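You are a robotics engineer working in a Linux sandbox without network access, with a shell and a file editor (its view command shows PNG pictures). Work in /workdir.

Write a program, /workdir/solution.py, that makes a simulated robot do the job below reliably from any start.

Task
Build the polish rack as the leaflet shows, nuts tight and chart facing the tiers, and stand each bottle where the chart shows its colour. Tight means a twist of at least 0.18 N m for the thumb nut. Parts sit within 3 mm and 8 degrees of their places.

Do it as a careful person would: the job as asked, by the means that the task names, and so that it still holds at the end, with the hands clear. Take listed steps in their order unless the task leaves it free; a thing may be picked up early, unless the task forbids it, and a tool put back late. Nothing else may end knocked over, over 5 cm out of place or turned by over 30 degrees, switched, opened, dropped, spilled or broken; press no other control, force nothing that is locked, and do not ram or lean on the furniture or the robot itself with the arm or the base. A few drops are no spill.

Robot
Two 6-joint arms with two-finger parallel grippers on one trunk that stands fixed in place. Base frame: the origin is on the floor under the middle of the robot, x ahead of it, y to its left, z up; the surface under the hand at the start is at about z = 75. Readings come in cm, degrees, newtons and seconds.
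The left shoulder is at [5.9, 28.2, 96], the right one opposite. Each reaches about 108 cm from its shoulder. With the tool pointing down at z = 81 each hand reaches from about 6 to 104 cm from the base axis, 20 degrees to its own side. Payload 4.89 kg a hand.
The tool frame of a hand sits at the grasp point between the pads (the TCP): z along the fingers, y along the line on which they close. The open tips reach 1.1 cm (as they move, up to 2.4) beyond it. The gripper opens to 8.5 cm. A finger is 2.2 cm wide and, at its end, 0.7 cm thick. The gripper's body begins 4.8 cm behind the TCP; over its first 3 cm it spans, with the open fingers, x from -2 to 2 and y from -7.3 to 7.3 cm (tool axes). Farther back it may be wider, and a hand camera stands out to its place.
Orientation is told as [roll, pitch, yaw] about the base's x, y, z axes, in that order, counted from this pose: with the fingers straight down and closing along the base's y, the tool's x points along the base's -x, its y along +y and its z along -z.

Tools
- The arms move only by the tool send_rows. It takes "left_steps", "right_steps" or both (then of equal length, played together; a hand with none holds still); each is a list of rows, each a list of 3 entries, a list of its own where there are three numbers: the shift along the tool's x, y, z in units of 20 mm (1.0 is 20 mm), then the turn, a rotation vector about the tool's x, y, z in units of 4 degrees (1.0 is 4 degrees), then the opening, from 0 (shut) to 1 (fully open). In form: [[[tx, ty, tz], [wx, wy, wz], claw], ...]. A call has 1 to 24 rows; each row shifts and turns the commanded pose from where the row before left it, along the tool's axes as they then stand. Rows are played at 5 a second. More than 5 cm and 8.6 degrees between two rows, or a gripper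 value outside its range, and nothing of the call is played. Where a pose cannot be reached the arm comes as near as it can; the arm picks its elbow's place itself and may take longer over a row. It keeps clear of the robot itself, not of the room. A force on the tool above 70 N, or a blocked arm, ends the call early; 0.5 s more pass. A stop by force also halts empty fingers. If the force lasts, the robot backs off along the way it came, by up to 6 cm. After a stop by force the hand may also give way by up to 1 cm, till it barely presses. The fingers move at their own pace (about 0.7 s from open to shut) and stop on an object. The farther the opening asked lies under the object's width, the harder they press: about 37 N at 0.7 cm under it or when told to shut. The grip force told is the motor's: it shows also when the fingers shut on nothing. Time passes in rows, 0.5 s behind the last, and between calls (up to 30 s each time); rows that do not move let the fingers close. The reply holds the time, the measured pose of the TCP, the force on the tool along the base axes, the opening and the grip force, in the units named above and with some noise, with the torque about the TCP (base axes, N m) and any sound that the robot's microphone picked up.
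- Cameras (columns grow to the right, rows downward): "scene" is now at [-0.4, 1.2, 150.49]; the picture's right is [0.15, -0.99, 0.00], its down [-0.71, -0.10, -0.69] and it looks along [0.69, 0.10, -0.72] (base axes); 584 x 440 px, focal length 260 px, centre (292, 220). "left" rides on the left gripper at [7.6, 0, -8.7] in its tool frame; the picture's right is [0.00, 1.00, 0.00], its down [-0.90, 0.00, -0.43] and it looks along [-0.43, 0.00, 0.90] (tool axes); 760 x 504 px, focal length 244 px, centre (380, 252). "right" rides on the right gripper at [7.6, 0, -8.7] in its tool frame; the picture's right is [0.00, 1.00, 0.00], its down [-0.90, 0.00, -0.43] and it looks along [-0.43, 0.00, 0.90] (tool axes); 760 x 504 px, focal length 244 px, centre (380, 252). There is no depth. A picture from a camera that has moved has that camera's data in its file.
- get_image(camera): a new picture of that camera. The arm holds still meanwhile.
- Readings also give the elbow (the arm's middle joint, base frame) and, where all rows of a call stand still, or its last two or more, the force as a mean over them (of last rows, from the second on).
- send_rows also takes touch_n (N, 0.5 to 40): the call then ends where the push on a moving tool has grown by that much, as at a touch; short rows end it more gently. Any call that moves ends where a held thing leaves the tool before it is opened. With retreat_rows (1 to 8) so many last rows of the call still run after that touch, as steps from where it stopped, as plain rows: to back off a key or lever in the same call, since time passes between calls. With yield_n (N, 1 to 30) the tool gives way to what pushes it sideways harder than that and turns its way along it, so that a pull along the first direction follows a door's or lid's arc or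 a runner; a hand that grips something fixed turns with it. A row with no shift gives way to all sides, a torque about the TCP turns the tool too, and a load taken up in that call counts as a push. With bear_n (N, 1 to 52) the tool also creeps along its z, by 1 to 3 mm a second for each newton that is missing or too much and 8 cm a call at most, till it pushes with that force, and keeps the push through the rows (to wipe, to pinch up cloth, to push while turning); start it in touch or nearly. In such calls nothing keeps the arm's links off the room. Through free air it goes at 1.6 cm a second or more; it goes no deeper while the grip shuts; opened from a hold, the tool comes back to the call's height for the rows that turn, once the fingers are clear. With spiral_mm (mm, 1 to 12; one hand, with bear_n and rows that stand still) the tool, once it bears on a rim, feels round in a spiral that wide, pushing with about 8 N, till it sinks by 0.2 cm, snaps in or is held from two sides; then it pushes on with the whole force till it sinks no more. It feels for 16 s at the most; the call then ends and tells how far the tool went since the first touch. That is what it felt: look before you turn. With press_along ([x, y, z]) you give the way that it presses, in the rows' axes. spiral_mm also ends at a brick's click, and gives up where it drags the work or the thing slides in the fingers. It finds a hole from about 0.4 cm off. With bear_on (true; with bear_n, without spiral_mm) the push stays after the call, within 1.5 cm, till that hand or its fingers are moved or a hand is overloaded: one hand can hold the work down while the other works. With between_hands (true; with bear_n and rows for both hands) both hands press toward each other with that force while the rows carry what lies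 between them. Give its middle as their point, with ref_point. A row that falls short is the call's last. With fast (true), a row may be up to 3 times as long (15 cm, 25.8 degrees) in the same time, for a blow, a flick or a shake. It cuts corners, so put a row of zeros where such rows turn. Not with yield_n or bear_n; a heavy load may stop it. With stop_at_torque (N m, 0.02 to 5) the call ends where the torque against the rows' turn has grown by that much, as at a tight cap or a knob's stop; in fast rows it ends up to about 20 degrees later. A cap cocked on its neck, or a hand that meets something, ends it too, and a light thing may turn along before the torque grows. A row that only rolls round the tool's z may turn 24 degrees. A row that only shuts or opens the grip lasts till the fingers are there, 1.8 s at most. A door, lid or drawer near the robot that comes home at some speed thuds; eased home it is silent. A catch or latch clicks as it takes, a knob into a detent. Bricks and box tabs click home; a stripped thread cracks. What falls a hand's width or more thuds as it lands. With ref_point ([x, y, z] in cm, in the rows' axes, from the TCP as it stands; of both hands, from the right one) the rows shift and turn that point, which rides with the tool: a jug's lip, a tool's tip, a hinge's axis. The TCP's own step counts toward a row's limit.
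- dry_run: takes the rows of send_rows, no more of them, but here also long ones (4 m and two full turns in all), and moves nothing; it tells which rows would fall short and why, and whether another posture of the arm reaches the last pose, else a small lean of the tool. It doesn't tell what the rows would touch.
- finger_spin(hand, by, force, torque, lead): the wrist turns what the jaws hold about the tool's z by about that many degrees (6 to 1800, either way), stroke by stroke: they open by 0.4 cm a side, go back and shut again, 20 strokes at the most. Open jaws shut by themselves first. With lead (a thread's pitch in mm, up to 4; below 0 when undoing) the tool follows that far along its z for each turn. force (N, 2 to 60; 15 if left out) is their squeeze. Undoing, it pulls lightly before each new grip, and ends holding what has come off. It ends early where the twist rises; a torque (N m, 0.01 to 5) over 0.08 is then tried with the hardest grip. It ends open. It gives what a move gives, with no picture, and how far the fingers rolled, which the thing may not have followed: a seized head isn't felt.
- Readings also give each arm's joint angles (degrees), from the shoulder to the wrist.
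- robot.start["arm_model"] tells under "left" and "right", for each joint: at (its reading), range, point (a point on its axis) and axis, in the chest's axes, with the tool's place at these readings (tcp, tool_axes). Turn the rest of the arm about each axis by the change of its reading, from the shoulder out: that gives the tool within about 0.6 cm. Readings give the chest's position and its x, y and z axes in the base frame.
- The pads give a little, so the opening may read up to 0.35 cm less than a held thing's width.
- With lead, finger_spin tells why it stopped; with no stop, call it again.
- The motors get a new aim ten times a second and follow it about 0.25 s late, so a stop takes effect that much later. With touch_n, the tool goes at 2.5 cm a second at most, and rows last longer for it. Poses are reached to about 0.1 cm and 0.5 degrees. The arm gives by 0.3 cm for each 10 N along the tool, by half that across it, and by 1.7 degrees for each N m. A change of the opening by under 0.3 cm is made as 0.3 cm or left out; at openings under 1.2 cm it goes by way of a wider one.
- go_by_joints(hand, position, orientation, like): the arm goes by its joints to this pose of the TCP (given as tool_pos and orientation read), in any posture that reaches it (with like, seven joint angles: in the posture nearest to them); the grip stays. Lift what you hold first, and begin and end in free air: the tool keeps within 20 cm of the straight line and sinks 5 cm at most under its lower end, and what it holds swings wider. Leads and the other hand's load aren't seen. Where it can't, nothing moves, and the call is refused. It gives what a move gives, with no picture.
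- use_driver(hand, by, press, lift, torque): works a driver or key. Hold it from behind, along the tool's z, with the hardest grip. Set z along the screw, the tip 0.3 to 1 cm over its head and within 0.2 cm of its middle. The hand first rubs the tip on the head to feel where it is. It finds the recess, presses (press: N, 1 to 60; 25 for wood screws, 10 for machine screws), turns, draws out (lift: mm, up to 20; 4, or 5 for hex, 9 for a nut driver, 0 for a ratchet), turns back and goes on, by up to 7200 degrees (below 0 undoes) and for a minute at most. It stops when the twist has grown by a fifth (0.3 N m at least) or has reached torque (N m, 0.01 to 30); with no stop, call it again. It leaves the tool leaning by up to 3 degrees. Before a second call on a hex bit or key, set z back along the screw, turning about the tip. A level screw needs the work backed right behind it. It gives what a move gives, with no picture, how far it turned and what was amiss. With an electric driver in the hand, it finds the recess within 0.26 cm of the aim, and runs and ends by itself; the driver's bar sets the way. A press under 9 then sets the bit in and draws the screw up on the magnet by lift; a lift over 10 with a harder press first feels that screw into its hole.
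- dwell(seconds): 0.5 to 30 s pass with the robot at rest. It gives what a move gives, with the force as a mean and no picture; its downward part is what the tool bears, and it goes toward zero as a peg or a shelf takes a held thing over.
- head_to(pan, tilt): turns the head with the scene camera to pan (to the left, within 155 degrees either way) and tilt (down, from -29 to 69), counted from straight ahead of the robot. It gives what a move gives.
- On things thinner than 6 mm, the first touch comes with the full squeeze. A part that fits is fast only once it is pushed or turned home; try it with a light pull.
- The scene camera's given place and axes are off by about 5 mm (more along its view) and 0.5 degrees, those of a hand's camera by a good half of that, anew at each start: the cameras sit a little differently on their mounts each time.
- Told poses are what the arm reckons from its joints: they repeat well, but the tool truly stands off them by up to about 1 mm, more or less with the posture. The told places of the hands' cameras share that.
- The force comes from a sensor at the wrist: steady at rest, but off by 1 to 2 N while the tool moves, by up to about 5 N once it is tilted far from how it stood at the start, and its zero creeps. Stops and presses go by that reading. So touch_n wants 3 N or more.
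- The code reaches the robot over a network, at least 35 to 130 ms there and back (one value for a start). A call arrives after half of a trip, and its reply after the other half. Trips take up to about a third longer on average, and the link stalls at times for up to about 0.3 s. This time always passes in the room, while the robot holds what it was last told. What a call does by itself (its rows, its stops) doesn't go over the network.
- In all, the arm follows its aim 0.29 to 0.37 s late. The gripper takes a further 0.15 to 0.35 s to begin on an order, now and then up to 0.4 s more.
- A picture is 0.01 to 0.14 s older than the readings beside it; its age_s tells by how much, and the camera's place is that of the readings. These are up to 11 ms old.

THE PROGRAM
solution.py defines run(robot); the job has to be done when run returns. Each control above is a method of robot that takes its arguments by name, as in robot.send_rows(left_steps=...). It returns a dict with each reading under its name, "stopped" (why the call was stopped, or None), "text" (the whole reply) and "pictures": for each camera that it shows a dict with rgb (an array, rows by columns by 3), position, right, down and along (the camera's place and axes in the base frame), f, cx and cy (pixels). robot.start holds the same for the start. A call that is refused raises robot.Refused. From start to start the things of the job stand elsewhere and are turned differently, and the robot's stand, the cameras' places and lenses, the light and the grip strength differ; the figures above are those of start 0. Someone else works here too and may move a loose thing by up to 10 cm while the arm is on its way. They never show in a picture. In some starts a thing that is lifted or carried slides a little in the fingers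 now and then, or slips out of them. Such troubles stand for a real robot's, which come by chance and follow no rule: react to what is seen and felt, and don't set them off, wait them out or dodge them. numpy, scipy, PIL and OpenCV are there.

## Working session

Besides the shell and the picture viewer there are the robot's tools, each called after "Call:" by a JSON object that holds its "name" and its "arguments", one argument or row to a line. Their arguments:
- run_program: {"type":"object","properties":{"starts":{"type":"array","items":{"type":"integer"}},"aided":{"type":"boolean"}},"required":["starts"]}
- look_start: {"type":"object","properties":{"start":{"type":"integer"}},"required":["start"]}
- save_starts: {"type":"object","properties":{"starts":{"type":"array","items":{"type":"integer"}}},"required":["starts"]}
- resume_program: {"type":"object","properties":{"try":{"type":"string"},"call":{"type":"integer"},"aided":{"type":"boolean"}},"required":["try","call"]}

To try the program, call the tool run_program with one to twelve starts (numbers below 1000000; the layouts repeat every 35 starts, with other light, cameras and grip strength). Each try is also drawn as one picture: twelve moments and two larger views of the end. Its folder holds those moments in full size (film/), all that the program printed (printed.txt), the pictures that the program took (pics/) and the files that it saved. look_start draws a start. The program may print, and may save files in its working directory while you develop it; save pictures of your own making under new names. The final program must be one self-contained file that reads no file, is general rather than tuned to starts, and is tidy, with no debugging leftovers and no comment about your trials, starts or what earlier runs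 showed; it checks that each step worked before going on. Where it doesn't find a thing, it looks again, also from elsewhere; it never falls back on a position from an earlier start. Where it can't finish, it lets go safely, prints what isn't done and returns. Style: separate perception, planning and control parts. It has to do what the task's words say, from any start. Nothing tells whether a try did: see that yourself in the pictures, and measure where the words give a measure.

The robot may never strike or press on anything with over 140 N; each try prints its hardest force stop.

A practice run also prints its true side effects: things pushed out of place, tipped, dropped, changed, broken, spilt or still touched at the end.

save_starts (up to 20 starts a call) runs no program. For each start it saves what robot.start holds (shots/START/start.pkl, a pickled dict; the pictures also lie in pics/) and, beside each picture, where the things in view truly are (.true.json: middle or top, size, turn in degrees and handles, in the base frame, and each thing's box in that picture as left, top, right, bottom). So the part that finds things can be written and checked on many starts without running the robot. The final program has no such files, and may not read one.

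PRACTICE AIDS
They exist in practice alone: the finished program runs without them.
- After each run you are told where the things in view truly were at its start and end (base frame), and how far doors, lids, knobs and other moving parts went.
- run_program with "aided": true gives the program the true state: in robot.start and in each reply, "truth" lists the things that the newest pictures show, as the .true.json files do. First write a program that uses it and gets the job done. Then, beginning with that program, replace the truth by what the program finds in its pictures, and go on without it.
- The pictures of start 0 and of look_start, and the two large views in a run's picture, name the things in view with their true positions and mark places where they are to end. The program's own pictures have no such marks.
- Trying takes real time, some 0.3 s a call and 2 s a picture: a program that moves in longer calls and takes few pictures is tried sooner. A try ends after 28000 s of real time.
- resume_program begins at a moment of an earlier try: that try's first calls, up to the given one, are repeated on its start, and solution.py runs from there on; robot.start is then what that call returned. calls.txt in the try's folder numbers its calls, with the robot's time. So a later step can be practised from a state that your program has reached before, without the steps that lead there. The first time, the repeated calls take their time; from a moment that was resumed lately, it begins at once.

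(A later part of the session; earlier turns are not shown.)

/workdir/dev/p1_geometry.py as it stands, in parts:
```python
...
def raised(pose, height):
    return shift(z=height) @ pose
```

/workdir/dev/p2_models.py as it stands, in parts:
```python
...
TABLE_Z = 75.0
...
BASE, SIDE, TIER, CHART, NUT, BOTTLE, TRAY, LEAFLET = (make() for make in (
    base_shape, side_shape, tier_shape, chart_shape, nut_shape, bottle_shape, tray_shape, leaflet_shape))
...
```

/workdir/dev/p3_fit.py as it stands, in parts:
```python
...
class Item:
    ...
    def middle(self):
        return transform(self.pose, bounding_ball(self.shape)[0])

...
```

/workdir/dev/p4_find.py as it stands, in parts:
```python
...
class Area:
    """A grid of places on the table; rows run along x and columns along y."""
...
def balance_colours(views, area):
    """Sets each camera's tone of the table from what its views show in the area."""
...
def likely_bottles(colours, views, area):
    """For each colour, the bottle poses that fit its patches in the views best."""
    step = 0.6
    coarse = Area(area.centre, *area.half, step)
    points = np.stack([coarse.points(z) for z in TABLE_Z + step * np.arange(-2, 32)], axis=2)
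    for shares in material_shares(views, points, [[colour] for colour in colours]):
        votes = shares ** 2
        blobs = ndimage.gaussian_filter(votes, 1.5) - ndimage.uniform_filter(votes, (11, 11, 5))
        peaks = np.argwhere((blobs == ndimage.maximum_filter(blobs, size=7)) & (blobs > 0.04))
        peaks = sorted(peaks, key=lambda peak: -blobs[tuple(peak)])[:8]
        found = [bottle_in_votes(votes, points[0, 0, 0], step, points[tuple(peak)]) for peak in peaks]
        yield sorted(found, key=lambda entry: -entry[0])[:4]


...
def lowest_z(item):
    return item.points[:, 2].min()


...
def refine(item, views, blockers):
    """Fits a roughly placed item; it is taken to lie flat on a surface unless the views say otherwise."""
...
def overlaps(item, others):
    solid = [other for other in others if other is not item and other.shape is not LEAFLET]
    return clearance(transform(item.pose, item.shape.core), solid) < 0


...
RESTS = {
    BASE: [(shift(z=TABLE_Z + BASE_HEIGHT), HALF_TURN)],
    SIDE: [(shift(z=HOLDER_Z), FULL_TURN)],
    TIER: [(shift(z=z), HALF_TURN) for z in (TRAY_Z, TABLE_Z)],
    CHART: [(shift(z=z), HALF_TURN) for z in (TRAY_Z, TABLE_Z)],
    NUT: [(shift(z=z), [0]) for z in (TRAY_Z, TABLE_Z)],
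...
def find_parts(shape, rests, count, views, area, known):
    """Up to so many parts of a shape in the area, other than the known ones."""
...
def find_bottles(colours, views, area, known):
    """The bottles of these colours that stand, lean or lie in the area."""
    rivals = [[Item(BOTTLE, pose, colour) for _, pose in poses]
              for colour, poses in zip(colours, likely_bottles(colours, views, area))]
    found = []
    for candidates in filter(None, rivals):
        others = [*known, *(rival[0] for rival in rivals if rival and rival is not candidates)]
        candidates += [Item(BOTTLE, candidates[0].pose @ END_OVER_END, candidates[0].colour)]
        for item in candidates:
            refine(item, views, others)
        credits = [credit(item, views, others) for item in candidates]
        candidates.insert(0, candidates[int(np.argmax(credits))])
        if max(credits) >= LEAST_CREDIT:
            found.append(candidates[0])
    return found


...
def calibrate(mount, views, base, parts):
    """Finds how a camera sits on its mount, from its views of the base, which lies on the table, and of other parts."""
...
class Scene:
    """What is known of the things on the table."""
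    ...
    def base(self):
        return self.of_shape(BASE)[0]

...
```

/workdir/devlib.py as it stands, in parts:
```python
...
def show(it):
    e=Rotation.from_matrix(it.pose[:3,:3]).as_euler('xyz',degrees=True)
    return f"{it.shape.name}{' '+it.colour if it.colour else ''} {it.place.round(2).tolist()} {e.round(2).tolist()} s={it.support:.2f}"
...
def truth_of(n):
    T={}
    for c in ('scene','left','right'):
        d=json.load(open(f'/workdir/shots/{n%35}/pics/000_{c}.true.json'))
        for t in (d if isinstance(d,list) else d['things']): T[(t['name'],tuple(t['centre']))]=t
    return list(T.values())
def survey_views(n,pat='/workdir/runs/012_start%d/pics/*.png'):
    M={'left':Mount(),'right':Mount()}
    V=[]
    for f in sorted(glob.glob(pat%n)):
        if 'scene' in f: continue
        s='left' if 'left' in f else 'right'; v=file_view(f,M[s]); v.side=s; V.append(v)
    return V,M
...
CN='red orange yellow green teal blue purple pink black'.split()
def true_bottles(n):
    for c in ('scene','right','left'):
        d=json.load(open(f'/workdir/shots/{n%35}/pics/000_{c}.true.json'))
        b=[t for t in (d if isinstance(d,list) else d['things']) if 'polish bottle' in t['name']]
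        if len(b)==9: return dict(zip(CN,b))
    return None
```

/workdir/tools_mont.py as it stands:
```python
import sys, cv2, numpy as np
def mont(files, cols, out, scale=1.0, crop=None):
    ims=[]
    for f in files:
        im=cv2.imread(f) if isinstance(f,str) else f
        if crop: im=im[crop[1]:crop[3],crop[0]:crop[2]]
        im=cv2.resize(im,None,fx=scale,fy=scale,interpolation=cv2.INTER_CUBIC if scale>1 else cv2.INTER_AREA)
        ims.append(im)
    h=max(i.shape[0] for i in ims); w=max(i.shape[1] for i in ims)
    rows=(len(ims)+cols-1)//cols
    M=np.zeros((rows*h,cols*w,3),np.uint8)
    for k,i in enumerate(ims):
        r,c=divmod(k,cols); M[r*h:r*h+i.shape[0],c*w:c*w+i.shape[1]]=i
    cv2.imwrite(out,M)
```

View /workdir/tmp/m.png

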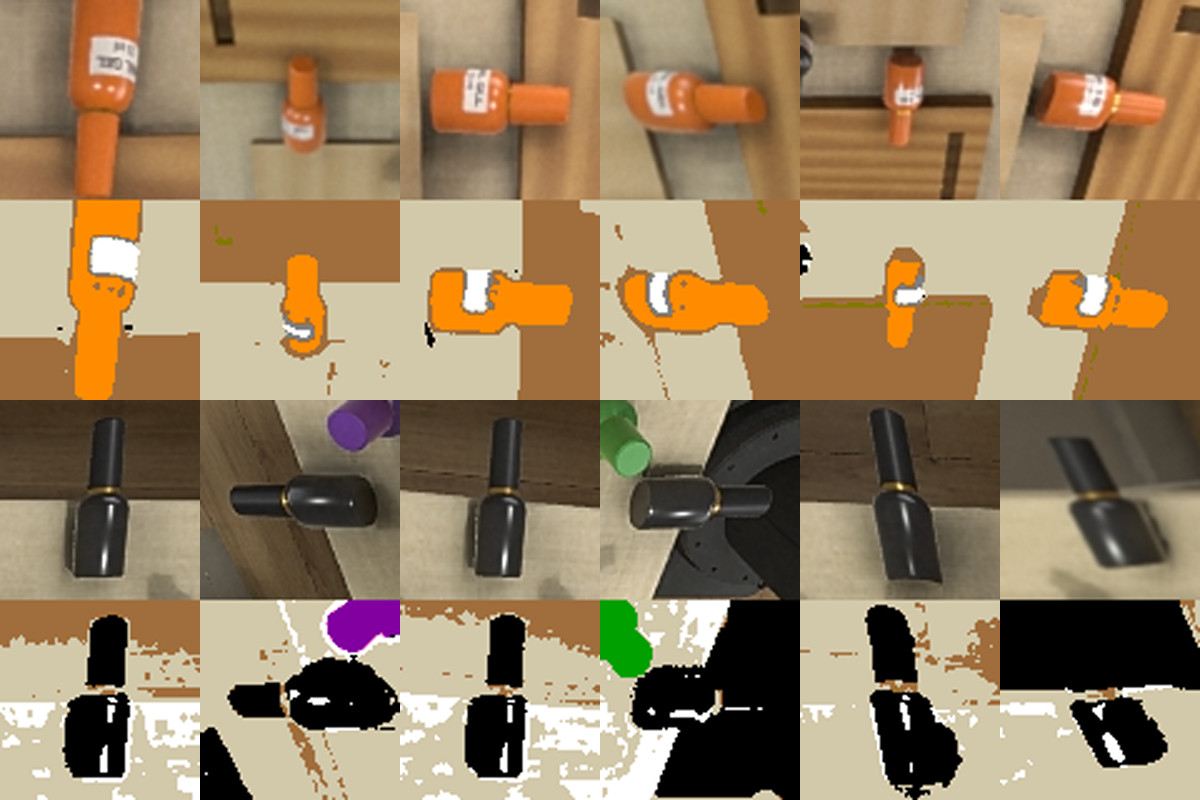

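```bash
cd /workdir && python3 - <<'EOF'
s=open('dev/p4_find.py').read()
s=s.replace("for z in TABLE_Z + step * np.arange(-2, 32)], axis=2)","for z in TABLE_Z + step * np.arange(0.5, 32)], axis=2)")
s=s.replace("ndimage.gaussian_filter(votes, 1.5) - ndimage.uniform_filter(votes, (11, 11, 5))","ndimage.gaussian_filter(votes, 1.5, mode=\"constant\") - ndimage.uniform_filter(votes, (11, 11, 3))")
s=s.replace("""        for item in candidates:
            refine(item, views, others)
        credits""","""        for item in candidates:
            item.pose = raised(item.pose, max(0, TABLE_Z - lowest_z(item)))
            refine(item, views, others)
        credits""")
open('dev/p4_find.py','w').write(s)
EOF
cat > tmp/t7.py <<'EOF'
exec(open('/workdir/devlib.py').read())
for n,c in ((3,'orange'),(32,'black')):
    V,M=survey_views(n); T=truth_of(n); balance_colours(V,Area((62,6),14,45))
    S=Scene(); S.items=find_parts(BASE,RESTS[BASE],1,V,Area((62,5),22,25),[])
    for m in M.values(): calibrate(m,V,S.base,[])
    refine(S.base,V,[]); print(show(S.base))
    A=Area(S.base.place,26,54); TB=true_bottles(n)
    _c=credit
    def credit(item,views,known):
        r=_c(item,views,known)
        if item.colour==c: print(item.middle.round(1),show(item),round(r,2),lowest_z(item).round(2),[show(k) for k in known if overlaps(item,[k])])
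        return r
    find_bottles(CN,V,A,S.items); credit=_c
EOF
python3 tmp/t7.py
```

```text
base [53.7, 0.91, 76.6] [0.0, -0.0, 90.73] s=0.98
[50.2 -9.2 77.1] bottle orange [50.1, -12.7, 76.42] [-78.73, 0.5, -1.53] s=0.79 0.59 75.22 []
[50.2 -9.2 77.2] bottle orange [50.09, -12.7, 76.41] [-77.82, 0.58, -1.76] s=0.81 0.61 75.21 []
[50.4 -9.8 76.8] bottle orange [50.66, -6.33, 77.58] [101.94, 0.97, -3.64] s=0.45 0.32 75.32 []
base [69.58, -0.02, 76.6] [0.0, -0.0, -0.05] s=0.97
[ 49.4 -27.3  76.3] bottle black [52.94, -27.2, 76.5] [106.91, -79.38, -105.36] s=0.95 0.81 74.98 []
[ 49.5 -27.4  76.1] bottle black [45.95, -26.79, 76.08] [84.15, 79.96, 73.92] s=0.40 0.36 74.78 []
[ 45.  -29.4  90.6] bottle black [44.57, -28.64, 87.08] [12.73, 6.45, -0.0] s=0.14 0.0 86.79 []
[ 47.9 -52.1  91.6] bottle black [45.96, -50.8, 88.89] [28.09, 29.89, 12.65] s=0.11 0.0 88.1 []
[ 49.9 -26.9  76.3] bottle black [46.31, -27.19, 76.0] [-62.07, -78.82, -112.74] s=0.34 0.29 74.79 []
```

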